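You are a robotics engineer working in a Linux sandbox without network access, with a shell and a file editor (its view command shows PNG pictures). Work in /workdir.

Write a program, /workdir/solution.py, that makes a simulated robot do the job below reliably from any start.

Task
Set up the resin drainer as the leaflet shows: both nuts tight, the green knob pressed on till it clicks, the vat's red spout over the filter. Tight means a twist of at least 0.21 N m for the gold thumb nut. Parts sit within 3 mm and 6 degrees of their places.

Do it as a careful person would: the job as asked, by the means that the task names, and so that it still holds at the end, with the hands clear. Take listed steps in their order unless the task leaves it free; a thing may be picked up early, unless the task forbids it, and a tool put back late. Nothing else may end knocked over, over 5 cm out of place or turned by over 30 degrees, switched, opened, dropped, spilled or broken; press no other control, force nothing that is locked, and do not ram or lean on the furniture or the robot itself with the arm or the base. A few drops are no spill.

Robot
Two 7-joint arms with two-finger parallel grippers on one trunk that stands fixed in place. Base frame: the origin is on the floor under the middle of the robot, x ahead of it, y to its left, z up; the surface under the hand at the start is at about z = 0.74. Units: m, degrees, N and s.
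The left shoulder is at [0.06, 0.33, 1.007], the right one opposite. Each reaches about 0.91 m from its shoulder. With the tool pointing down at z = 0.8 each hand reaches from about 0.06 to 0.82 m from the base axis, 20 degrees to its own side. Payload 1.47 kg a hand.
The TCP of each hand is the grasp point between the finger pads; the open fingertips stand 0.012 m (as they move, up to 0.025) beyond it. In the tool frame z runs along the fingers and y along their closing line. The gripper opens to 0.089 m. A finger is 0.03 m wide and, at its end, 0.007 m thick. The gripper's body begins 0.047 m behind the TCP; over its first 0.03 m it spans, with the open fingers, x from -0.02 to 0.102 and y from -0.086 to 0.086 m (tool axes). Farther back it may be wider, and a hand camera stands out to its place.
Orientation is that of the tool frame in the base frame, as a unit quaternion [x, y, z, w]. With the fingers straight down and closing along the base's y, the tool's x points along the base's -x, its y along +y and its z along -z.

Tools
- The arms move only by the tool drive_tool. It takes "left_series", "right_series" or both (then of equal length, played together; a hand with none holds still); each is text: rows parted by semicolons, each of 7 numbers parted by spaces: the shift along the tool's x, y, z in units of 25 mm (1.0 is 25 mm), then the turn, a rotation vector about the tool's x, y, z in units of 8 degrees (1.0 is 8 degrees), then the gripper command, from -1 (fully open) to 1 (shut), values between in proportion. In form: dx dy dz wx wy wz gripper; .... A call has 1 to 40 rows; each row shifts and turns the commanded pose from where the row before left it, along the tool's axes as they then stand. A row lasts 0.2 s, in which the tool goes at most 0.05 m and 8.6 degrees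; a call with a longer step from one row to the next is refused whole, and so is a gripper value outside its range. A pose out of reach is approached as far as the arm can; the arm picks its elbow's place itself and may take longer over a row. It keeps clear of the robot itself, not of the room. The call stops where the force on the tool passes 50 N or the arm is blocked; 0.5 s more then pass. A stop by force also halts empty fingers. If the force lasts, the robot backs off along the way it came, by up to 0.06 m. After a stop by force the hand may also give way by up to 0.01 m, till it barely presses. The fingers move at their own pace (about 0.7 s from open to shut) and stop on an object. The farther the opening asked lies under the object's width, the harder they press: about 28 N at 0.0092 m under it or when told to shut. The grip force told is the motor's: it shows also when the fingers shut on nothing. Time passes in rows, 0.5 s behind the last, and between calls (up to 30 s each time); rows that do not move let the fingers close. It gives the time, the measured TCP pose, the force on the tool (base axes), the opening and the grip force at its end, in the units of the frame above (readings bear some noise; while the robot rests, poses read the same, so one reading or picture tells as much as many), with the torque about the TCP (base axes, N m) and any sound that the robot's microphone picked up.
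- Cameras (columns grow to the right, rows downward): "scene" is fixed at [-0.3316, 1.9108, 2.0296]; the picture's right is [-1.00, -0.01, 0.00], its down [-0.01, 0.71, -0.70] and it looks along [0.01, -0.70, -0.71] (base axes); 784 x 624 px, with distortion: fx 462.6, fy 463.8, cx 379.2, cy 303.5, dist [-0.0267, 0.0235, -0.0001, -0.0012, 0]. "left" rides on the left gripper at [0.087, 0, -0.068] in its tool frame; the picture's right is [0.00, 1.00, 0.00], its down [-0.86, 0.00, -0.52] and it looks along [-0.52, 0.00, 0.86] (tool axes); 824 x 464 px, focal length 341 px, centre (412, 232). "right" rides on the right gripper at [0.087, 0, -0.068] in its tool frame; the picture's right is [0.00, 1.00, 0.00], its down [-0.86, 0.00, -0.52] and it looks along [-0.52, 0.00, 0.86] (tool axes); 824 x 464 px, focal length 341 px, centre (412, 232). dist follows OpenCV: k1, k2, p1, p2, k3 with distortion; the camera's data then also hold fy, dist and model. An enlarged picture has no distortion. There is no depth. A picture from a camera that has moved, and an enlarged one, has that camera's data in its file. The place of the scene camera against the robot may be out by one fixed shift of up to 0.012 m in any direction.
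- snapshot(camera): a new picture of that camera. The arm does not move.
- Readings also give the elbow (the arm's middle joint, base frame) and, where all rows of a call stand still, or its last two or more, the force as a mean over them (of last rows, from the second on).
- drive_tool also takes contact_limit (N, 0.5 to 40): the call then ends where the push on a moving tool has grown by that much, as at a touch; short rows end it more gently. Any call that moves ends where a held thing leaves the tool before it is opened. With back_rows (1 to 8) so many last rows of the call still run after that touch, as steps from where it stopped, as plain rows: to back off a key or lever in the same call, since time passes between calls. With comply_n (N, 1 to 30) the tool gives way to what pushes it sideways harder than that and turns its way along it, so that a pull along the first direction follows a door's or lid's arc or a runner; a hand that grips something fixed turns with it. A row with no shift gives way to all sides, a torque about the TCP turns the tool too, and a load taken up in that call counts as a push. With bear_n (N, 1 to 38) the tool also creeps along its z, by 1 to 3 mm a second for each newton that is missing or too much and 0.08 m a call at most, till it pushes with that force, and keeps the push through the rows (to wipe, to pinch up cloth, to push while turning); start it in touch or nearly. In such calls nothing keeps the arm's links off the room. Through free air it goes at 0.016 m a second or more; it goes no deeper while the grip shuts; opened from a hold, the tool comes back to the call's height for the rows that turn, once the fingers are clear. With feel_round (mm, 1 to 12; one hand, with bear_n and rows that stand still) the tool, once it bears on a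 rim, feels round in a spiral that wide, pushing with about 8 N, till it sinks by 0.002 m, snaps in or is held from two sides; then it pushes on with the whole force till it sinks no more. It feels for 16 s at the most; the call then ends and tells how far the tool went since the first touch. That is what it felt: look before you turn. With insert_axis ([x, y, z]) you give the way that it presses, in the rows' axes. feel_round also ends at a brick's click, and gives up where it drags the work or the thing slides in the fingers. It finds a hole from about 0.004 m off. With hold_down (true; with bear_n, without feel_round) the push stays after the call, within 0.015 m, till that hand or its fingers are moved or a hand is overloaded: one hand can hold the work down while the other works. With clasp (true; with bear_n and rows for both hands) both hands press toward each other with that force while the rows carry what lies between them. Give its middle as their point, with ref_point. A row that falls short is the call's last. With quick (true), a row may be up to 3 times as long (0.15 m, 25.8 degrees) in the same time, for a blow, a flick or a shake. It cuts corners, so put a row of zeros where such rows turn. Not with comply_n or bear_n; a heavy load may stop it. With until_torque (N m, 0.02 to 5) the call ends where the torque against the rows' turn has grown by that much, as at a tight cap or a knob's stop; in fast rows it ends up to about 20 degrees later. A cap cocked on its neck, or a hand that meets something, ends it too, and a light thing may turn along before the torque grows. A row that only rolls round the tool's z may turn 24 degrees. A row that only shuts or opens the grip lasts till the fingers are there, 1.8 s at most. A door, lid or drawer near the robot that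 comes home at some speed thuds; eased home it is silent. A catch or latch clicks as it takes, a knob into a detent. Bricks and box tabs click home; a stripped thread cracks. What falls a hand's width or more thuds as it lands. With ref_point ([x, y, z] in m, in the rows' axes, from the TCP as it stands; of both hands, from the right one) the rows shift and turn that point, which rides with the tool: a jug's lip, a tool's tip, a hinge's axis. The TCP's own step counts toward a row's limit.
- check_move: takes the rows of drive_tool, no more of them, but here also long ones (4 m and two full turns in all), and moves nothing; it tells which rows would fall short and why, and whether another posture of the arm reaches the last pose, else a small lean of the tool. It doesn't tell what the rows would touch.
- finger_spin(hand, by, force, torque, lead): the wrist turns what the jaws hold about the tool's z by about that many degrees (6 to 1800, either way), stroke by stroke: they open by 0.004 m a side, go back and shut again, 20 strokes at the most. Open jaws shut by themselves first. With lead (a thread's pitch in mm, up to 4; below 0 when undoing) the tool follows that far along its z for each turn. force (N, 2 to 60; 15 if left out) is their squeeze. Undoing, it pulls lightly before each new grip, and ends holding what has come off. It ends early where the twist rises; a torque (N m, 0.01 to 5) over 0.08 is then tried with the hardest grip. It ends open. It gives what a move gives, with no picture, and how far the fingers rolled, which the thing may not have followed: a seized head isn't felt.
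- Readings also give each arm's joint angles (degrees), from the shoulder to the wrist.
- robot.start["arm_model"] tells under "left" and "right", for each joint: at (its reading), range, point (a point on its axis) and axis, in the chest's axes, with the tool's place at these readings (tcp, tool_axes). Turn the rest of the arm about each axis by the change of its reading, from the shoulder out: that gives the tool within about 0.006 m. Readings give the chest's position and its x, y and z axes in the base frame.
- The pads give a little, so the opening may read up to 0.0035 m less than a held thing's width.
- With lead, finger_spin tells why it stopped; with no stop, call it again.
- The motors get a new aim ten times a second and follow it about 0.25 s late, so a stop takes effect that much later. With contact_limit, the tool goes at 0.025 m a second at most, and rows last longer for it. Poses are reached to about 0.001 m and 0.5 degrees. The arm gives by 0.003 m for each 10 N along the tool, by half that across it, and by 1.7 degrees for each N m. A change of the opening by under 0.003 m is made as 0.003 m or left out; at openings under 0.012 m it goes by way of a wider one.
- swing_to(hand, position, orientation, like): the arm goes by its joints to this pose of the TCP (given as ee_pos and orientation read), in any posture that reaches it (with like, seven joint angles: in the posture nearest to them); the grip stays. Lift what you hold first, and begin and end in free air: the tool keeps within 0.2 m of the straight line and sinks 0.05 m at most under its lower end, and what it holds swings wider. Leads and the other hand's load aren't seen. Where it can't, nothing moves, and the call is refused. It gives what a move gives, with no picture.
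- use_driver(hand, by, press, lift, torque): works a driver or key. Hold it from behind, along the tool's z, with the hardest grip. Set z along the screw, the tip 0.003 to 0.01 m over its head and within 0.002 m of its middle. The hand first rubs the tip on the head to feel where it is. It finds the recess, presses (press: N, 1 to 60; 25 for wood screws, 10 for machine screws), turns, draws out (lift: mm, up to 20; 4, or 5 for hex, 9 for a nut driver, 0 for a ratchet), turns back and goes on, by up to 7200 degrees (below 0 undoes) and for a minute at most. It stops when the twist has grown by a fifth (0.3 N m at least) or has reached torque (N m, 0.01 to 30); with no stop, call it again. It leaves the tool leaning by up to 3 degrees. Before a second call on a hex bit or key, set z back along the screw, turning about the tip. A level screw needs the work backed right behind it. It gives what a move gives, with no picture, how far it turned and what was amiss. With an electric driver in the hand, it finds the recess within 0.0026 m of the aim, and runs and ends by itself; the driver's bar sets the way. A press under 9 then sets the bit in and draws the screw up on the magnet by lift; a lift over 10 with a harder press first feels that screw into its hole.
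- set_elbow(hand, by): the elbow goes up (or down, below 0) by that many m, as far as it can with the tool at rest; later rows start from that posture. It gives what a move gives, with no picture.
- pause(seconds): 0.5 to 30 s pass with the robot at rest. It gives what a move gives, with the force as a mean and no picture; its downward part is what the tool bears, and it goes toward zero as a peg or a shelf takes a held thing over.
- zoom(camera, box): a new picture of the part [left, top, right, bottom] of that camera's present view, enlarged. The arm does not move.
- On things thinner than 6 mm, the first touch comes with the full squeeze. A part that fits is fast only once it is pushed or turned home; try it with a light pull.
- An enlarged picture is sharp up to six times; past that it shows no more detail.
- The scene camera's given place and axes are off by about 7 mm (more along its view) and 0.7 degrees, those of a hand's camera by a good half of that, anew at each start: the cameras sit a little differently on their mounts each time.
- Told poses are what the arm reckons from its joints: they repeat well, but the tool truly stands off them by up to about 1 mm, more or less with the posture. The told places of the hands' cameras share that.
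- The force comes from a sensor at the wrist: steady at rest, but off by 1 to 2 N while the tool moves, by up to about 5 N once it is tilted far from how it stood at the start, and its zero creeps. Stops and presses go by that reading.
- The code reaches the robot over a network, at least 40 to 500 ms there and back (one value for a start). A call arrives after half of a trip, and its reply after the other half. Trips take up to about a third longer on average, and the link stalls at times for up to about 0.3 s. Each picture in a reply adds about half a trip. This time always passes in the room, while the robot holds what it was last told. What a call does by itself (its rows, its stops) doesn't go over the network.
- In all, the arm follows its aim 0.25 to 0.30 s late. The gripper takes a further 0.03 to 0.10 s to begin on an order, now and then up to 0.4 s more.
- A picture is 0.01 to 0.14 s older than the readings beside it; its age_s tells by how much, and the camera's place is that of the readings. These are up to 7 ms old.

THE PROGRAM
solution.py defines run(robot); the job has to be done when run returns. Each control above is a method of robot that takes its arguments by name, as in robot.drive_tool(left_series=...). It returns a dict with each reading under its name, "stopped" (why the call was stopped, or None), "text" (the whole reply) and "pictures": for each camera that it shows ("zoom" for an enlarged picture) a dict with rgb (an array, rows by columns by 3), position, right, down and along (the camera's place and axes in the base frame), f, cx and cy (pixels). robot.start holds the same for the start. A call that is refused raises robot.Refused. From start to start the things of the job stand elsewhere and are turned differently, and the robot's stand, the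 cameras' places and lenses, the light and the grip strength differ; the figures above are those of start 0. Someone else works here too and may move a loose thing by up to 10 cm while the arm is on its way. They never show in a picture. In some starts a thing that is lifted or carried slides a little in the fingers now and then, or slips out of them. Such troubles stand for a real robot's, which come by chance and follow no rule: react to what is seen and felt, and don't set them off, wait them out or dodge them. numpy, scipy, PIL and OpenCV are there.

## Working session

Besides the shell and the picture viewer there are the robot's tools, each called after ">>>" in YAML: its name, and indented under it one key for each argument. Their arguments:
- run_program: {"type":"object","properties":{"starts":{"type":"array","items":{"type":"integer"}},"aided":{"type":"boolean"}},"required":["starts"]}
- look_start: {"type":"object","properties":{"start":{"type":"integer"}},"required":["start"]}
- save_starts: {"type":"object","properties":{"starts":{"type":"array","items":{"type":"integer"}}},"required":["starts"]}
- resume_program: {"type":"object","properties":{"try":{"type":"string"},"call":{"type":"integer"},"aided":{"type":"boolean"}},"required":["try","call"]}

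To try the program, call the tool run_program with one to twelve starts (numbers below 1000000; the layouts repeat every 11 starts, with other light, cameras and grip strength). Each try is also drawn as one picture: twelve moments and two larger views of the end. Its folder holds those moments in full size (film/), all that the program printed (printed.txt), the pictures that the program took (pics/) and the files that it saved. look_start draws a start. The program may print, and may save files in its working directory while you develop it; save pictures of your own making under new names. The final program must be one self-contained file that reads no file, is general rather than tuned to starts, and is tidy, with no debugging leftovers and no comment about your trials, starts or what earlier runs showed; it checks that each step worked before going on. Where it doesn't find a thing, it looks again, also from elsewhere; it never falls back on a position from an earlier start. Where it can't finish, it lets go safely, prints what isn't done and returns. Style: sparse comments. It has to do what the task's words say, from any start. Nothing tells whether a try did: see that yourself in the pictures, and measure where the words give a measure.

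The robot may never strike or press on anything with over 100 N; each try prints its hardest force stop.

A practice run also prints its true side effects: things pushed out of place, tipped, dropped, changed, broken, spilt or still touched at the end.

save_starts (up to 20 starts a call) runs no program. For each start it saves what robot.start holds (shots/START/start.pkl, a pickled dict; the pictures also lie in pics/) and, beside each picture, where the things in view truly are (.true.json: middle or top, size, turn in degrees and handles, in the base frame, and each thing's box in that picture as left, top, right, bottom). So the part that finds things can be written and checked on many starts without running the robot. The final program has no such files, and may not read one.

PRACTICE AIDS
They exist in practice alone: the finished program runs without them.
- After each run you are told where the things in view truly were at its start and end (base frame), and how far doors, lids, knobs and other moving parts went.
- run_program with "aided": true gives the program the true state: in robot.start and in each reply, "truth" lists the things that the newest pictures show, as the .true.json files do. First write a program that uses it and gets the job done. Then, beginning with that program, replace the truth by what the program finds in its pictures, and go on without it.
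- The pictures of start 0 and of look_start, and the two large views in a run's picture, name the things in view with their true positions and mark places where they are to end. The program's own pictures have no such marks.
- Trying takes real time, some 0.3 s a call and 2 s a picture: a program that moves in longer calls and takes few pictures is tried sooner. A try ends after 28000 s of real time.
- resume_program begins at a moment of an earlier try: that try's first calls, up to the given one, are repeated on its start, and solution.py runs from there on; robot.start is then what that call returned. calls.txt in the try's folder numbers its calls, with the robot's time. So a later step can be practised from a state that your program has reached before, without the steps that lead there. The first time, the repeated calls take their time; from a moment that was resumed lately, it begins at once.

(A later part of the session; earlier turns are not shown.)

```bash
cd /workdir && cat src/k_tactics.py src/h_rig.py
```

```text
# ---------------------------------------------------------------- which hand, which grip, by way of where

STEPS = (("cap", "scraper"), ("bottle", "spindle"), ("funnel", "roll"), ("filter", "knob"), ("post1", "post2"),
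         ("cradle",), ("nut1", "nut2"), ("vat",))
ORDER = [name for step in STEPS for name in step]
HOVER, HOLE = 0.04, 0.028
YAWS = np.arange(0, 360, 15.0)


class Transfer:
    """One hand takes a part by one grip and brings it to a goal."""

    def __init__(self, name, pick, put, goal, cost):
        self.name, self.pick, self.put, self.goal, self.cost = name, pick, put, goal, cost
        self.blockers = pick.blockers | put.blockers


def cheapest(options):
    return min((option for option in options if option), key=lambda option: option.cost, default=None)


class Tactics:
    def __init__(self, rig, world):
        self.rig, self.world, self.parked, self.blocked = rig, world, {}, []
        self.shunned = collections.Counter()

    def planner(self, hand, poses=None):
        poses = self.world.poses if poses is None else poses
        return Planner(self.rig, hand, self.world.room(), poses, self.parked.get(other(hand)))

    def choose_parking(self):
        for hand, side in zip(HANDS, (1, -1)):
            poses = np.concatenate([shift(x, side * y, 1.16) @ hand_down(YAWS) for x, y in ((0.27, 0.4), (0.33, 0.34))])
            way = self.planner(hand).way(poses, Stroke(), Stroke(), travel=0.2, costs=np.repeat([0, 0.6], len(YAWS)))
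            self.parked[hand] = way.joints if way else self.rig.joints(hand)

    def pick(self, planner, name, pose, grip, movable=()):
        load, touched = skin_balls(name, inverse(grip.pose)), planner.touching(name, pose, 0.002)
        sunk = SEATS[name].depth if SEATS[name].parent in touched else HOLE if "block" in touched else 0.01
        lift, way = Stroke(Z * (sunk + HOVER), 0, grip.width, load), None
        for come in (Stroke(back=0.07, opening=grip.wide, around=grip),
                     Stroke(Z * 0.065, 0.015, grip.wide, around=grip, cost=0.3)):
            if not way or way.cost > 1.5:
                way = cheapest([way, planner.way(alike(name, pose) @ grip.pose, come, lift, name, touched, movable)])
        if way:
            way.grip = grip
            way.cost += grip.cost + self.shunned[kind(name), planner.hand, grip]
        return way

    def put(self, planner, name, in_hand, grip, goals, depth, movable=()):
        come, way = Stroke(Z * (depth + HOVER), 0, grip.width, skin_balls(name, in_hand)), None
        touched = planner.touching(name, goals[0], 0.004) if depth else []
        for go in (Stroke(back=0.06, opening=grip.loose, around=grip),
                   Stroke(Z * 0.055, 0.005, grip.loose, around=grip, cost=0.3)):
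            if not way or way.cost > 1.5:
                way = cheapest([way, planner.way(goals @ inverse(in_hand), come, go, name, touched, movable)])
        return way

    def transfer(self, name, poses, goals, depth, movable, picks=None, limit=np.inf):
        """The cheapest transfer of a part, among things that stand at poses, to one of the goals."""
        picks, best = {} if picks is None else picks, None
        rest = {known: pose for known, pose in poses.items() if known != name}
        planners = {hand: (self.planner(hand, poses), self.planner(hand, rest)) for hand in HANDS}
        for grip in sorted(part(name).grips, key=lambda grip: grip.cost):
            for hand, (before, after) in planners.items():
                if grip.cost + 0.4 > limit:
                    return best
                if (hand, grip) not in picks:
                    picks[hand, grip] = self.pick(before, name, poses[name], grip, movable)
                pick = picks[hand, grip]
                if pick and pick.cost + 0.2 < limit:
                    after.now = pick.joints
                    put = self.put(after, name, inverse(grip.pose), grip, goals, depth, movable)
                    if put and pick.cost + put.cost < limit:
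                        best = Transfer(name, pick, put, goals[put.index], pick.cost + put.cost)
                        limit = best.cost
        return best

    def future(self, name):
        """How things will stand when it is the part's turn, and which of them will still be loose."""
        before = [earlier for earlier in ORDER[:ORDER.index(name)] if earlier not in self.world.placed]
        poses = {**self.world.poses, **{earlier: self.world.seat(earlier) for earlier in before}}
        return poses, [loose for loose in self.world.loose() if loose not in before and loose != name]

    def to_seat(self, name, pose=None, limit=np.inf):
        poses, movable = self.future(name)
        poses[name] = poses[name] if pose is None else pose
        return self.transfer(name, poses, alike(name, self.world.seat(name)), SEATS[name].depth, movable, None, limit)

    def reachable(self, name, poses, movable):
        planners = [self.planner(hand, poses) for hand in HANDS]
        movable = [loose for loose in movable if loose != name]
        return any(self.pick(planner, name, poses[name], grip, movable) for grip in part(name).grips for planner in planners)

    def press(self, top):
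        """A way to bring the tips of the shut fingers down on a point."""
        tilts = np.array(MILD)
        tips = [Grip(0, 0, tilt, beyond=15 / np.tan(np.radians(abs(tilt) or 90))).pose for tilt in tilts]
        poses = np.concatenate([shift(*top[:3, 3]) @ rot_z(YAWS) @ pose for pose in tips])
        stroke, costs = Stroke(Z * 0.04, 0.0, 0.0), np.repeat(np.abs(tilts) / 15, len(YAWS))
        return cheapest(self.planner(hand).way(poses, stroke, stroke, "knob", ["roll", "spindle"], costs=costs)
                        for hand in HANDS)

    def wrench(self, name):
        """A way to take hold of a nut, and the angle that the hand can then turn it clockwise."""
        seat, best = self.world.seat(name), (np.inf, None, 0)
        for grip in part(name).grips[:len(MILD)]:
            for hand in HANDS:
                if grip.cost + 0.8 < best[0]:
                    way, sweep = self.planner(hand, {**self.world.poses, name: seat}).sweep(shift(*seat[:3, 3]), grip, name)
                    if way and way.cost + grip.cost + 300 / sweep < best[0]:
                        way.grip, best = grip, (way.cost + grip.cost + 300 / sweep, way, sweep)
        return best[1:]

    def shoves(self, name):
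        """Ways for the shut fingers to push or rake a part that can't be gripped toward more room, best first."""
        world, pose, ways = self.world, self.world.poses[name], []
        planners, skin = [self.planner(hand) for hand in HANDS], skin_balls(name, pose)
        tips = np.array([mm(0, side) @ rot_z(turn) @ Grip(0, 0, tilt, beyond=0).pose
                         for side in (0, 7, -7) for turn in (0, 90, 180, 270) for tilt in (0, 25, -25, 45, -45)])
        aims = np.abs(tips[:, 1, 3]) * 50 + np.abs(tips[:, 1, 1]) + np.abs(tips[:, 0, 2])
        for yaw in np.degrees(np.arctan2(pose[1, 2], pose[0, 2])) + YAWS:
            ahead, lengths = shift(*middle(name, pose)) @ rot_z(yaw), np.arange(8) * 0.01
            path = carried(shift(*ahead[:3, :1] * lengths), skin)
            gaps = np.min(list(planners[0].gaps(path.reshape(-1, 1, 4), [name, "room"]).values()), axis=0).reshape(8, -1)
            ends = ahead[:2, 3] + lengths[:, None] * ahead[:2, 0]
            free = np.cumprod(gaps.min(1) >= min(gaps[0].min(), 0) - 0.002).astype(bool)
            free &= np.minimum(ends - world.low, world.high - ends).min(1) > 0.07
            if not free[4:].any():
                continue
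            x, y, z = apply(inverse(ahead), skin[:, :3]).T
            backs = x[np.abs(y) < 0.025].min() - np.arange(0.01, 0.03, 0.004)
            poses = ahead @ shift(backs, 0, max(z.min() + 0.004, -0.015))[:, None] @ tips
            for come in (Stroke(Z * 0.08, opening=0.0), Stroke(Z * 0.03, 0.05, 0.0)):
                clear = planners[0].hand_gaps(poses.reshape(-1, 4, 4), come, None, ())[name].reshape(len(backs), -1) > 0
                nearest = poses[clear.argmax(0), np.arange(len(tips))]
                for k in {np.flatnonzero(free)[-1], 4 + free[4:].argmax()}:
                    costs, push = np.where(clear.any(0), aims, np.inf) - 200 * gaps[k].mean(), ahead[:3, 0] * lengths[k]
                    ways.append(cheapest(planner.way(nearest, come, Stroke(push, opening=0.0), name, costs=costs)
                                         for planner in planners))
        return sorted(filter(None, ways), key=lambda way: way.cost)

    def spots(self, name, near, count=7):
        """Free places on the bench, best first."""
        world = self.world
        grid = np.mgrid[0.29:0.72:0.02, -0.44:0.45:0.02].reshape(2, -1).T
        gap = np.minimum(grid[:, 0] - world.low[0] + 0.04, grid[:, 1] - world.low[1] - 0.03)
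        for known, pose in world.poses.items():
            if known != name:
                points = apply(pose, part(known).skin)
                room = np.linalg.norm(grid[:, None] - points[:, :2], axis=2) - 0.15 * (points[:, 2] - BENCH)
                gap = np.minimum(gap, room.min(1) - 0.03 * (known == "base"))
        for spot in self.blocked:
            gap = np.minimum(gap, np.linalg.norm(grid - spot, axis=1) - 0.05)
        gap -= 0.8 * part(name).mesh.radius
        score = np.minimum(gap, 0.08) - 0.1 * np.abs(grid[:, 0] - 0.42) - 0.04 * np.linalg.norm(grid - near[:2], axis=1)
        score[gap < 0.0] = -np.inf
        while count and np.isfinite(score.max()):
            spot, count = grid[score.argmax()], count - 1
            score[np.linalg.norm(grid - spot, axis=1) < 0.09] = -np.inf
            yield spot

    @staticmethod
    def resting(name, spot, rest):
        """The poses in which the part may lie so on that spot."""
        poses = shift(*spot, BENCH) @ rot_z(YAWS) @ shift(*-middle(name, rest)[:2]) @ rest
        return poses if abs(rest[2, 2]) > 0.99 else np.concatenate([alike(name, pose)[::2] for pose in poses[::2]])

    def to_spot(self, name, fixed=(), limit=np.inf):
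        """The cheapest transfer to a free place from which the part can go on to its seat, failing that to any."""
        world, picks, best, tried, halfway = self.world, {}, None, 0, []
        movable = [loose for loose in world.loose() if loose != name and loose not in fixed]
        for rest in part(name).rests[name == "scraper":]:
            for spot in self.spots(name, middle(name, world.poses[name])):
                first = self.transfer(name, world.poses, self.resting(name, spot, rest), 0, movable, picks, limit - 1)
                second = first and self.to_seat(name, first.goal, limit - first.cost)
                if second:
                    first.cost += second.cost
                    best, limit, tried = first, first.cost, tried + 1
                elif first:
                    first.cost += lean(rest) / 30
                    halfway.append(first)
                if tried >= 2 or (best and best.cost < 4):
                    return best
            if best:
                return best
        return cheapest(halfway) if np.isinf(limit) else None

    def viewpoint(self, point, seen_from, distance):
        """A way to bring a camera to where it sees the point, from another side than before."""
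        poses = np.concatenate([hand_down(YAWS[::2], pitch) for pitch in (10, -10, -25, -40, -55)])
        poses = shift(*point) @ poses @ shift(*-(EYE + GAZE * distance))
        eyes = apply(poses, EYE[None])[:, 0]
        rays = point + (eyes - point)[:, None] * np.linspace(0.15, 1, 16)[:, None]
        rays = np.concatenate([rays, np.full(rays.shape[:2] + (1,), 0.004)], 2)
        costs = np.where(poses[:, 2, 3] < BENCH + distance - 0.12, np.inf, 1.5 * (1 - unit(eyes - point)[:, 2]))
        for eye in seen_from:
            costs += 3 * np.maximum(0, unit(eyes - point) @ unit(eye - point) - 0.6)
        ways = []
        for hand in HANDS:
            planner = self.planner(hand)
            hidden = np.min(list(planner.gaps(rays, ["room"]).values()), axis=0, initial=1) < 0
            ways.append(planner.way(poses, Stroke(), Stroke(), costs=costs + 2 * hidden))
        return cheapest(ways)
# ---------------------------------------------------------------- the robot

class Rig:
    """The robot's calls, in terms of poses."""

    def __init__(self, robot):
        self.robot, self.state = robot, dict(robot.start)
        chest = frame(self.state["chest position"], np.array(self.state["chest axes"]).T)
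        self.chain = {hand: Chain(self.state["arm_model"][hand], chest) for hand in HANDS}
        self.lens = {hand: Lens() for hand in HANDS}
        self.asked = {hand: self.opening(hand) for hand in HANDS}
        self.heard, self.last = "", {}

    def call(self, name, **arguments):
        try:
            reply = getattr(self.robot, name)(**arguments)
        except self.robot.Refused as refusal:
            raise Trouble(f"{name} was refused: {refusal}") from None
        self.state.update(reply)
        self.heard += str(reply.get("heard") or "")
        return reply

    def tool(self, hand):
        return frame(self.state[hand + "_ee_pos"], Rotation.from_quat(self.state[hand + "_orientation"]).as_matrix())

    def joints(self, hand):
        return np.array(self.state[hand + "_joint angles"], float)

    def opening(self, hand):
        return float(self.state[hand + "_opening"])

    def force(self, hand):
        return np.array(self.state[hand + "_ft_force"], float)

    def twist_about(self, hand, centre):
        """The torque on the tool about the upright through a point."""
        return self.state[hand + "_moment"][2] + np.cross(self.tool(hand)[:3, 3] - centre, self.force(hand))[2]

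    def clicked(self):
        return "snap" in self.heard or "click" in self.heard

    def balls(self, hand, joints=None, every=1):
        links = self.chain[hand].links(self.joints(hand) if joints is None else joints)
        return np.concatenate([arm_balls(links), carried(links[3], gripper_balls(WIDEST)[::every])])

    def view(self, hand, picture):
        return View(picture, self.lens[hand], self.tool(hand), self.opening(hand), self.balls(other(hand)))

    def snapshot(self, hand):
        self.last[hand] = self.view(hand, self.call("snapshot", camera=hand)["pictures"][hand])
        return self.last[hand]

    def zoom(self, hand, point, half):
        """An enlarged picture of what lies within half (m) of a point, in the view that the hand has now."""
        last = self.last[hand]
        uv, depth = last.project(apply(last.tool @ inverse(self.tool(hand)), point[None])[0])
        size = np.clip(half * last.f / depth, last.size[1] / 11, last.size[1] / 2) * last.size / last.size[1]
        centre = np.clip(uv, size, last.size - size)
        box = [int(v) for v in (*centre - size, *centre + size)]
        return self.view(hand, self.call("zoom", camera=hand, box=box)["pictures"]["zoom"])

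    def rows(self, hand, steps, **options):
        """Play (shift, turn) steps, given along the tool's axes."""
        grip = np.clip(1 - 2 * self.asked[hand] / WIDEST, -1, 1)
        text = ";".join(" ".join(f"{v:.4f}" for v in (*step[:3] / 0.025, *np.degrees(step[3:]) / 8, grip))
                        for step in np.asarray(steps, float))
        return self.call("drive_tool", **{hand + "_series": text}, **options)

    def drive(self, hand, *goals, speed=0.1, rest=0, **options):
        """Straight lines through the goals."""
        here, steps = self.tool(hand), []
        for goal in goals:
            turn = turn_between(here, goal)
            count = int(max(apart(here, goal) / (0.2 * speed), np.degrees(np.linalg.norm(turn)) / 5)) + 1
            for k in range(count):
                along = blend(here, goal, k / count)[:3, :3].T @ (goal[:3, 3] - here[:3, 3])
                steps.append(np.concatenate([along, turn]) / count)
            here = goal
        steps += [np.zeros(6)] * rest
        for first in range(0, len(steps), 40):
            reply = self.rows(hand, steps[first:first + 40], **options)
            if reply["stopped"]:
                break
        return reply

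    def circle(self, hand, centre, degrees, rise, step=None, **options):
        """Turn the tool about the upright through centre. Tells how far it went, and whether it was stopped."""
        start = self.tool(hand)
        upright = lean(start) > 177 and np.linalg.norm(start[:2, 3] - centre[:2]) < 0.003
        count = int(abs(degrees) / (step or (7 if not upright else 13 if options else 22))) + 1
        batch = 10 if options and not upright else 40
        if upright:
            row = np.array([0, 0, -rise, 0, 0, -np.radians(degrees)]) / count
        else:
            move = inverse(start) @ shift(*centre + Z * rise / count) @ rot_z(degrees / count) @ shift(*-centre) @ start
            row = np.concatenate([move[:3, 3], turn_between(np.eye(4), move)])
        for first in range(0, count, batch):
            stopped = self.rows(hand, [row] * min(batch, count - first), **options)["stopped"]
            if stopped:
                break
        went = heading(self.tool(hand) @ inverse(start))
        return degrees / 2 + wrap(went - degrees / 2), bool(stopped)

    def jaws(self, hand, opening):
        self.asked[hand] = min(opening, WIDEST)
        return self.rows(hand, np.zeros((1, 6)))

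    def swing(self, hand, goal, splits=2):
        """To a posture, in legs short enough for the arm to keep to the line in joint space."""
        chain, start = self.chain[hand], self.joints(hand)
        path = chain.tool(start + (goal - start) * np.linspace(0, 1, 21)[:, None])[:, :3, 3]
        line = path[0] + (path[-1] - path[0]) * np.linspace(0, 1, 21)[:, None]
        wide = np.linalg.norm(path - line, axis=1).max() > 0.14 or path[:, 2].min() < min(path[[0, -1], 2]) - 0.03
        if not wide:
            pose = chain.tool(goal)
            try:
                reply = self.call("swing_to", hand=hand, position=pose[:3, 3].tolist(), like=goal.tolist(),
                                  orientation=Rotation.from_matrix(pose[:3, :3]).as_quat().tolist())
            except Trouble:
                if not splits:
                    raise
            else:
                if reply["stopped"]:
                    raise Trouble(f"the {hand} arm stopped: {reply['stopped']}")
                return
        for posture in ((start + goal) / 2, goal):
            self.swing(hand, posture, splits - (not wide))
```

```bash
cd /workdir && python3 dev/lg.py 036_start81 60 230 | cut -c1-210 | head -70
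```

```text
Traceback (most recent call last):
  File "/workdir/dev/lg.py", line 6, in <module>
    for l in open(f):
             ~~~~^^^
FileNotFoundError: [Errno 2] No such file or directory: '/workdir/runs/036_startstart81/log.txt'
```

```bash
cd /workdir && cat dev/debug.py dev/lg.py dev/drops.py dev/build.py
```

```text
import pickle, time, traceback, functools, json
np.set_printoptions(precision=2, suppress=True, linewidth=220)
LOG = open('log.txt', 'a'); D = dict(clock=0, n=0, pic=0, depth=0, job=None, truth=[], t0=time.time())
_print = print
def log(*a): _print(f"{D['clock']:6.1f}", ' ' * D['depth'], *a, file=LOG, flush=True)
def print(*a): log('PRINT', *a); _print(f"{D['clock']:.0f}", *a)
NAMES = {'drainer base':'base','square post':'post','small brown bottle':'bottle','blue funnel':'funnel','pink filter':'filter','yellow cradle':'cradle','small black vat':'vat','orange scraper':'scraper','red bottle top':'cap','wooden spindle':'spindle','short paper roll':'roll','gold thumb nut':'nut','green knob':'knob','wooden parts block':'block','leaflet':'leaflet'}
def vs_truth(name, pose):
    p = apply(pose, part(name).mesh.points); c = middle(name, pose)
    ts = [t for t in D['truth'] if NAMES.get(t['name']) == kind(name)]
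    if not ts: return ''
    t = min(ts, key=lambda t: np.linalg.norm(np.array(t['centre']) - c))
    return f"T{((c - t['centre']) * 1000).round(1)} tilt {lean(pose):.1f}/{t['tilt']}" + ('' if part(name).round else f" yaw {wrap(heading(pose) - t['yaw'], 360 / part(name).symmetry):.1f}")
def dd(a, b, name):
    return f"d{((middle(name, b) - middle(name, a)) * 1000).round(1)} {np.degrees(np.linalg.norm(turn_between(a, b))):.1f}deg"
_call = Rig.call
def call(self, name, **k):
    r = _call(self, name, **k); D['clock'] = r.get('clock', D['clock']); D['n'] += 1
    if 'truth' in r and r.get('pictures'): D['truth'] = r['truth']
    h = k.get('hand') or k.get('camera') or ('left' if 'left_series' in k else 'right')
    if name not in ('snapshot', 'zoom'):
        rows = k.get(h + '_series', '').count(';') + 1; o = {a: b for a, b in k.items() if a in ('contact_limit', 'until_torque')}
        log(f"#{D['n']}", name[:5], h[0], rows if name == 'drive_tool' else '', o or '', 'p', (np.array(r[h + '_ee_pos']) * 1000).round(1), 'F', r[h + '_ft_force'], 'M', r[h + '_moment'], 'w', round(r[h + '_opening'] * 1000, 1), r[h + '_grasp_force'],
            'q', np.array(r[h + '_joint angles']).round().astype(int).tolist() if name == 'swing_to' or 'until_torque' in k else '', ('STOP ' + r['stopped'][:110]) if r.get('stopped') else '', ('HEARD ' + str(r['heard'])) if r.get('heard') else '')
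    return r
Rig.call = call
_view = Rig.view
def view(self, hand, picture):
    v = _view(self, hand, picture); D['pic'] += 1; v.id, v.hand, v.opening, v.call = D['pic'], hand, self.opening(hand), D['n']; return v
Rig.view = view
def keep(v, tag):
    j = D['job']; bodies = j.world.bodies('leaflet') + v.screens[1:]
    im = np.clip(v.rgb * 1.25, 0, 255).astype('u1')
    for i, (m, p) in enumerate(bodies):
        if v.faces(m, p):
            o = Outline(v, m, p, bodies[:i] + bodies[i + 1:], 90)
            for u in v.project(apply(p, o.local))[0]: cv2.circle(im, (int(round(u[0])), int(round(u[1]))), 1, (255, 255, 0) if i >= len(j.world.bodies('leaflet')) else (0, 255, 255), -1)
    cv2.imwrite(f'v{v.id:03d}_{tag}.jpg', im[..., ::-1], [1, 85])
    pickle.dump(dict(call=v.call, told=v.told, f=v.f, centre=v.centre, hand=v.hand, tool=v.tool, opening=v.opening, arm=v.arm, mount=v.lens.mount, green=v.lens.green, poses=dict(j.world.poses), placed=set(j.world.placed), on=dict(j.world.on), low=j.world.low, high=j.world.high,
                     held=j.held and (j.held.name, j.held.pose, part(j.held.name).grips.index(j.held.grip)), gripped=j.held and j.held.gripped, truth=D['truth'], joints={h: j.rig.joints(h) for h in HANDS}), open(f'v{v.id:03d}.pkl', 'wb'))
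def trace(cls, name, before=None, after=None):
    f = getattr(cls, name)
    def g(self, *a, **k):
        if isinstance(self, Worker): D['job'] = self
        if before: log('>', name, before(self, *a, **k)); D['depth'] += 1
        t = time.process_time()
        try: r = f(self, *a, **k)
        finally:
            if before: D['depth'] -= 1
        if after:
            s = after(self, r, *a, **k)
            if s is not None: log('<', name, s, f'[{time.process_time() - t:.0f}s]' if time.process_time() - t > 2 else '')
        return r
    setattr(cls, name, g)
def desc(t): return 'None' if not t else f"{t.name} {t.pick.hand[0]} g{part(t.name).grips.index(t.pick.grip)}({t.pick.grip.tilt}) {t.pick.cost:.1f}+{t.put.cost:.1f}={t.cost:.1f} {sorted(t.blockers) or ''} to {t.goal[:2, 3].round(3)}"
for n in ('install', 'set_aside', 'screw', 'search'): trace(Job, n, lambda s, name, *a, **k: '==== ' + name)
for n in ('press_knob', 'put_away', 'insert', 'set_down', 'finish', 'release', 'abandon'): trace(Job, n, lambda s, *a, **k: '==')
trace(Job, 'fetch', lambda s, t, *a: desc(t))
trace(Job, 'survey', lambda s: '', lambda s, r: (sorted(s.world.lost), [np.r_[l.mount[:3, 3] * 1000, np.degrees(turn_between(np.eye(4), l.mount))].round(1).tolist() for l in s.rig.lens.values()], s.world.low, s.world.high))
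trace(Job, 'lower', None, lambda s, r, goal, *a: f"height {r * 1000:.1f} off {((s.rig.tool(s.held.hand) @ s.held.pose - goal)[:2, 3] * 1000).round(1)}")
trace(Job, 'tighten', None, lambda s, r, *a: r)
trace(Job, 'confirm', None, lambda s, r, hand, name: f"{name} seat {dd(s.world.seat(name), s.world.poses[name], name)}")
trace(Tactics, 'wrench', None, lambda s, r, name: r[0] and (r[0].hand, r[0].grip.tilt, r[1]))
trace(World, 'find', None, lambda s, r, name, *a, **k: f"{name} {r:.2f} " + (f"{middle(name, s.poses[name]).round(3)} on {s.on.get(name)}{' ASKEW' * bool(s.askew.get(name))} {D.pop('jd', '')} {vs_truth(name, s.poses[name])}" if name in s.poses else ''))
trace(Rig, 'circle', None, lambda s, r, h, c, *a, **k: f"{r[0]:.1f} {r[1]} twist {s.twist_about(h, c):.3f}")
_sup = Guess.support; _tint = tint
def support(self, *a): r = _sup(self, *a); D.setdefault('sup', []).append(round(float(r), 2)); D['npts'] = sum(len(o.local) for o in self.outlines); return r
def tint(*a): D['tint'] = r = _tint(*a); return r
Guess.support = support
_evi = Guess.evidence
def evidence(self, *a): r = _evi(self, *a); D.setdefault('ev', []).append(round(float(r))); return r
Guess.evidence = evidence
trace(World, 'turn_round', None, lambda s, r, name, v: f"{name} FLIP {D['ev'][-2:]} {vs_truth(name, s.poses[name])}" if r else None)
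_refit = World.refit
def refit(self, name, views, slack=None):
    a = self.poses[name]; D['sup'] = []; r = _refit(self, name, views, slack)
    if r is not None or slack: log(' refit', f'v{views[0].id}', name, bool(r) if r is not None else r, D['sup'], D.get('npts'), 'tint %.2f %.2f %d' % D['tint'], dd(a, self.poses[name], name), vs_truth(name, self.poses[name]))
    return r
World.refit = refit
_fh = Worker.fit_held
def fit_held(self, views, felt=0.0):
    h = self.held; a = h.pose; g = h.gripped; D['ev'] = []; _fh(self, views, felt); view = views[0]
    log(' held', f'v{view.id}', h.name, [max(D['ev'][:2]), max(D['ev'][2:] or [0])], 'SLID' * (g is not h.gripped), f'felt {felt * 1000:.0f}' if felt else '', dd(a, h.pose, h.name), vs_truth(h.name, view.tool @ h.pose))
Worker.fit_held = fit_held
_pic = Worker.picture
def flush():
    for x in D.get('last') or (): keep(*x)
    D['last'] = None
def picture(self, hand, close=None, felt=0.0):
    flush(); v = _pic(self, hand, close, felt); D['last'] = [(x, (self.held.name if self.held else 'look') + '_z' * i) for i, x in enumerate(v)]; return v
Worker.picture = picture
_call2 = Rig.call
def call2(self, name, **k):
    flush(); return _call2(self, name, **k)
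Rig.call = call2
_run = run
def run(robot):
    try: _run(robot)
    except Exception:
        log(traceback.format_exc()); _print('CRASH', traceback.format_exc()[-300:])
    finally: log('real', round(time.time() - D['t0']), 'cpu', round(time.process_time()), 'calls', D['n'], 'pics', D['pic'])

_gone = World.gone
def gone(self, name, views):
    r = _gone(self, name, views)
    if r or (name in BRIGHT and D['tint'][2] >= 15 and D['tint'][0] < 0.4): log(' GONE' if r else ' faint', f'v{views[0].id}', name, 'tint %.2f %.2f %d' % D['tint'])
    return r
World.gone = gone
_search = Rig.snapshot
def snapshot(self, hand):
    v = _search(self, hand); j = D['job']
    if j.world.lost and j.world.poses: keep(v, 'search')
    return v
Rig.snapshot = snapshot

_route = Planner.route
def route(self, goal, opening, load):
    r = _route(self, goal, opening, load)
    if r is None:
        ends = np.array([self.now, goal]); log('NOROUTE', self.hand, ends.round().tolist(), self.clearance(ends, opening, load) * 1000, self.chain.tool(ends)[:, :3, 3].tolist())
        D['nr'] = D.get('nr', 0) + 1; pickle.dump((self.hand, ends, opening, load, dict(D['job'].world.poses), D['job'].world.room(), self.mate), open(f"noroute{D['nr']}.pkl", 'wb'))
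    return r
Planner.route = route

_judge = World.judge; _guesses = World.guesses
def guesses(self, *a):
    D['jd'] = []
    for c, h, g in _guesses(self, *a):
        D['jd'].append(0); yield c, h, g
def judge(self, g, *v):
    r = _judge(self, g, *v)
    if D.get('jd'): D['jd'][-1] = max(D['jd'][-1], round(float(r), 2))
    return r
World.guesses, World.judge = guesses, judge

_wander = Planner.wander
def wander(self, *a):
    t = time.process_time(); r = _wander(self, *a); log('PRINT wander', self.hand, r and len(r), round(time.process_time() - t)); return r
Planner.wander = wander
import sys,re
# brief view of a log: lg.py FILE [from to] ; -a all lines
a=[x for x in sys.argv[1:] if x[0]!='-']; full='-a' in sys.argv
lo,hi=(float(a[1]),float(a[2])) if len(a)>2 else (0,1e9)
f=a[0] if a[0].endswith('txt') else f'/workdir/runs/{a[0].replace("_","_start")}/log.txt'
for l in open(f):
    l=l.rstrip()
    try: t=float(l[:6])
    except: print(l); continue
    if not lo<=t<=hi: continue
    l=re.sub(r' +',' ',l); l=re.sub(r'STOP stopped in row (\d+) \(\w+ hand\): (the force on the tool changed|the torque).*?(HEARD|$)',r'STOP\1 \3',l); l=l.replace("{'contact_limit': ",'{').replace(' tilt 0.0/0','').replace(', ',' ').replace(' q ',' ')
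    if '-m' not in sys.argv: l=re.sub(r' M \[.*?\]','',l)
    if full: print(l[:190]); continue
    show=any(k in l for k in ('PRINT','< lower','< confirm','< tighten','HEARD','> fetch','< wrench','> search','real ','GONE','faint','SLID','felt','FLIP','NOROUTE','< find'))
    m=re.search(r'(refit|held) v\d+ (\w+) (\w+ )?\[([-\d. ]*)\]',l)
    if m:
        s=[float(x) for x in m[4].split()]
        T=re.search(r'T\[(.*?)\]',l); T=max(abs(float(x)) for x in T[1].split()) if T else 0
        if m[1]=='refit' and (m[3]!='True ' or s[0]<0.5): show=True
        if m[1]=='held':
            d=max(abs(float(x)) for x in re.search(r' d\[(.*?)\]',l)[1].split())
            show=d>1.5
        if T>3.2 and '-t' in sys.argv: show=True
    if '< find' in l and t<40 and '-f' not in sys.argv: show=False
    if show: print(l[:170])
# practice only: open the jaws on purpose to rehearse the recovery
DROP = dict(rng=None, seen=set(), count=0, when=None)
def drop_now(job):
    h, rig = job.held, job.rig; asked = rig.asked[h.hand]; DROP['when'] = None
    log('PRINT DROP', h.name, (job.here()[:3, 3] * 1000).round())
    rig.jaws(h.hand, h.grip.wide + 0.01); rig.jaws(h.hand, asked)
_pick0 = Worker.pick
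def pick0(self, name, way):
    if DROP['rng'] is None: DROP['rng'] = np.random.default_rng(int(self.rig.robot.start['pictures']['left']['rgb'].sum()))
    _pick0(self, name, way); rng = DROP['rng']
    if name not in DROP['seen'] and DROP['count'] < MAXDROPS and rng.random() < PDROP.get(kind(name), PDROP['']):
        DROP['count'] += 1; DROP['when'] = rng.choice(['lift', 'swing', 'hover'], p=[0.2, 0.55, 0.25])
    DROP['seen'].add(name)
    if DROP['when'] == 'lift': drop_now(self); self.feel()
Worker.pick = pick0
_swing0 = Rig.swing
def swing0(self, hand, goal, splits=2):
    job = D['job']
    if DROP['when'] == 'swing' and job.held and job.held.hand == hand and DROP['rng'].random() < 0.7:
        DROP['when'] = None; s = DROP['rng'].uniform(0.2, 1); _swing0(self, hand, self.joints(hand) * (1 - s) + goal * s); drop_now(job); return
    _swing0(self, hand, goal, splits)
Rig.swing = swing0
_hover0 = Worker.hover
def hover0(self, *a):
    way = _hover0(self, *a)
    if DROP['when']: drop_now(self); self.feel()
    return way
Worker.hover = hover0
MAXDROPS, PDROP = 3, {'': 0.08, 'knob': 0.3, 'post': 0.2, 'nut': 0.45, 'cradle': 0.35, 'vat': 0.6}
_search0 = Job.search
def search0(self, name):
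    _search0(self, name)
    if PSHOVE and name not in self.world.placed and not self.world.on.get(name) and ('shove', name) not in DROP['seen'] and np.random.default_rng(D['n']).random() < PSHOVE:
        DROP['seen'].add(('shove', name)); log('PRINT SHOVE', name, middle(name, self.world.poses[name]) * 1000); way = self.tactics.shove(name); way and self.shove(name, way); log('PRINT to', middle(name, self.world.poses[name]) * 1000); self.world.drop(name, self.world.poses[name])
Job.search = search0
PSHOVE = 0.0
import glob,sys
parts=[open(f).read() for f in sorted(glob.glob('/workdir/src/[a-y]_*.py'))]
parts+=[open(f).read() for f in sys.argv[1:]]
open('/workdir/solution.py','w').write('\n\n'.join(p.rstrip('\n')+'\n' for p in parts))
```

```bash
cd /workdir && python3 dev/lg.py 036_81 60 230 | cut -c1-170 | head -60; echo ------; python3 dev/lg.py 036_83 1500 1720 | cut -c1-170 | head -50
```

```text
 66.6 PRINT DROP cap [743. 393. 857.]
 67.9 #27 drive l 1 p [743.4 393.9 883.5] F [0.0 0.1 -0.2] w 59.1 0.0 HEARD thud
 72.9 PRINT the cap has slipped out of the fingers; trying again
 72.9 > search ==== cap
 79.7 < find cap 1.10 [0.87 0.47 0.75] on None [0 1.1 0.81 0.98 0 0 0 0.08 0.09 1.11 1.1] T[ 0.4 -5. 0.1] tilt 0.0/180 [2s]
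 87.4 < find cap 1.12 [0.87 0.47 0.76] on None ASKEW [0 1.07 0.8 1.1 0 0 0 0 0 1.2 1.2] T[-0.6 -4.6 8.6] tilt 14.4/180 [2s]
 87.4 > fetch cap l g6(-45) 3.6+0.7=5.7 to [0.33 0.3 ]
 97.3 < turn_round cap FLIP [24 19] T[-1.6 -0.5 8.6] tilt 165.6/180
 98.5 PRINT the cap is not where it was; trying again
 98.5 > fetch cap l g22(-55) 4.9+0.6=9.9 to [ 0.28 -0.05]
 107.5 < turn_round cap FLIP [11 6] T[-3.3 0.4 8.6] tilt 14.4/180
 108.7 PRINT the cap is not where it was; trying again
 108.7 > fetch cap l g7(-55) 3.3+0.6=5.4 to [0.33 0.3 ]
 116.9 < find cap 0.97 [0.87 0.47 0.75] on None [0.96 0.67 1.0] T[ 1.3 -3.2 0.1] tilt 180.0/180
 121.3 PRINT the cap is not where it was; trying again
 121.3 > search ==== cap
 126.6 < turn_round cap FLIP [73 55] T[ 0.7 -4.3 0.1] tilt 180.0/180
 126.6 < find cap 1.07 [0.87 0.47 0.75] on None [0 1.07 0.84 0.97 0 0 0 0 0 1.0 0.97] T[ 0.7 -4.3 0.1] tilt 180.0/180 [3s]
 134.7 < find cap 1.12 [0.87 0.47 0.76] on None ASKEW [0 1.08 0.86 1.13 0 0 0 0 0 1.2 1.2] T[-0.2 -3.3 6.3] tilt 5.9/180 [2s]
 134.7 > fetch cap l g14(-45) 4.6+0.7=6.1 to [0.29 0.2 ]
 149.7 < turn_round cap FLIP [24 20] T[ 1.3 -3. 6.3] tilt 174.1/180
 152.4 PRINT the cap is not where it was; trying again
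 152.4 > fetch cap l g22(-55) 6.5+0.7=11.5 to [0.37 0.41]
 171.0 held v36 cap [7 68] SLID d[-4.9 1.2 3.4] 6.0deg T[ 0.7 -2.6 -0.5] tilt 178.3/180
 178.8 held v37 cap [78 83] d[-1.8 -0.7 -0.2] 0.6deg T[ 0.8 -4.1 -0.4] tilt 89.4/91
 183.2 < lower height -0.8 off [-0.2 0.6]
 186.2 > search ==== cap
 194.3 < find cap 1.07 [0.37 0.4 0.76] on None [0 0.8 1.1 0.57 0 0 0 0 0 1.14 1.11] T[-1.9 -2.5 0.5] tilt 90.0/89
 203.4 < find cap 1.07 [0.37 0.4 0.76] on None [0 0.53 1.1 0.35 0 0 0 0 0 1.12 1.0] T[-1.1 -2.3 0.5] tilt 90.0/89 [2s]
 203.4 > fetch cap l g16(-55) 3.4+0.8=5.3 to [0.35 0.3 ]
 209.9 < turn_round cap FLIP [60 48] T[ 1.2 -2.8 0.5] tilt 90.0/89
 211.2 PRINT the cap is not where it was; trying again
 211.2 > fetch cap r g16(-55) 3.6+0.9=5.6 to [0.35 0.3 ]
------
1515.5 < tighten (np.float64(-2.507568950956113) np.float64(0.1796662512874448))
1534.3 < tighten (np.float64(-8.297716950594207) np.float64(0.31027386880625224))
1537.4 < confirm nut2 seat d[-0.9 -1.6 0.1] 1.6deg
1537.4 > fetch vat r g63(0) 0.3+0.5=2.5 to [ 0.43 -0.19]
1547.1 refit v208 vat True [0.46] 329 tint 0.84 0.16 50 d[-0.2 0.5 0. ] 0.1deg T[-12.5 -1. -0.1] yaw 0.0
1547.1 < find vat 0.00
1551.7 refit v209 vat True [0.45] 385 tint 0.85 0.15 47 d[-0.2 -0. 0. ] 0.1deg T[-12.7 -1. -0.1] yaw 0.1
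1551.7 < find vat 0.00
1555.6 < find vat 0.00
1560.6 PRINT the fingers met something on their way to the vat; trying again
1560.6 > search ==== vat
1572.7 < find vat 0.90 [ 0.69 -0.2 0.75] on None [0 0.9 0.72 0.25 0.31 0 0.76 0.72] T[-0.1 -0.3 -0.1] yaw 0.2 [5s]
1589.5 < find vat 0.94 [ 0.69 -0.2 0.75] on None [0 0.94 0.71 0.25 0.23 0 0.94 0.94] T[ 0.2 -0.3 -0.1] yaw 0.1 [6s]
1589.5 > fetch vat r g91(0) 0.5+0.4=2.9 to [ 0.42 -0.2 ]
1625.5 < lower height 1.1 off [1.1 0.8]
1628.9 > fetch vat l g0(0) 1.1+0.9=2.0 to [0.71 0.06]
1654.9 PRINT the vat can't be put there as it is held; trying again
1654.9 PRINT the vat can't be put there as it is held; trying again
1663.7 < lower height -0.3 off [ 0.8 -0.5]
1667.3 > fetch vat l g0(0) 1.2+0.9=2.2 to [0.71 0.06]
1706.4 < lower height 0.3 off [-0.3 -0.1]
1714.0 < confirm vat seat d[0.4 0.4 0.3] 0.2deg
1717.6 PRINT The drainer is set up.
1717.6 real 2568 cpu 148 calls 868 pics 236
```

```bash
cd /workdir && python3 dev/build.py dev/debug.py && python3 -c "import solution" && du -sh runs && df -h /workdir | tail -1
```

```text
11G	runs
/dev/vda        252G   13G   69G  16% /
```

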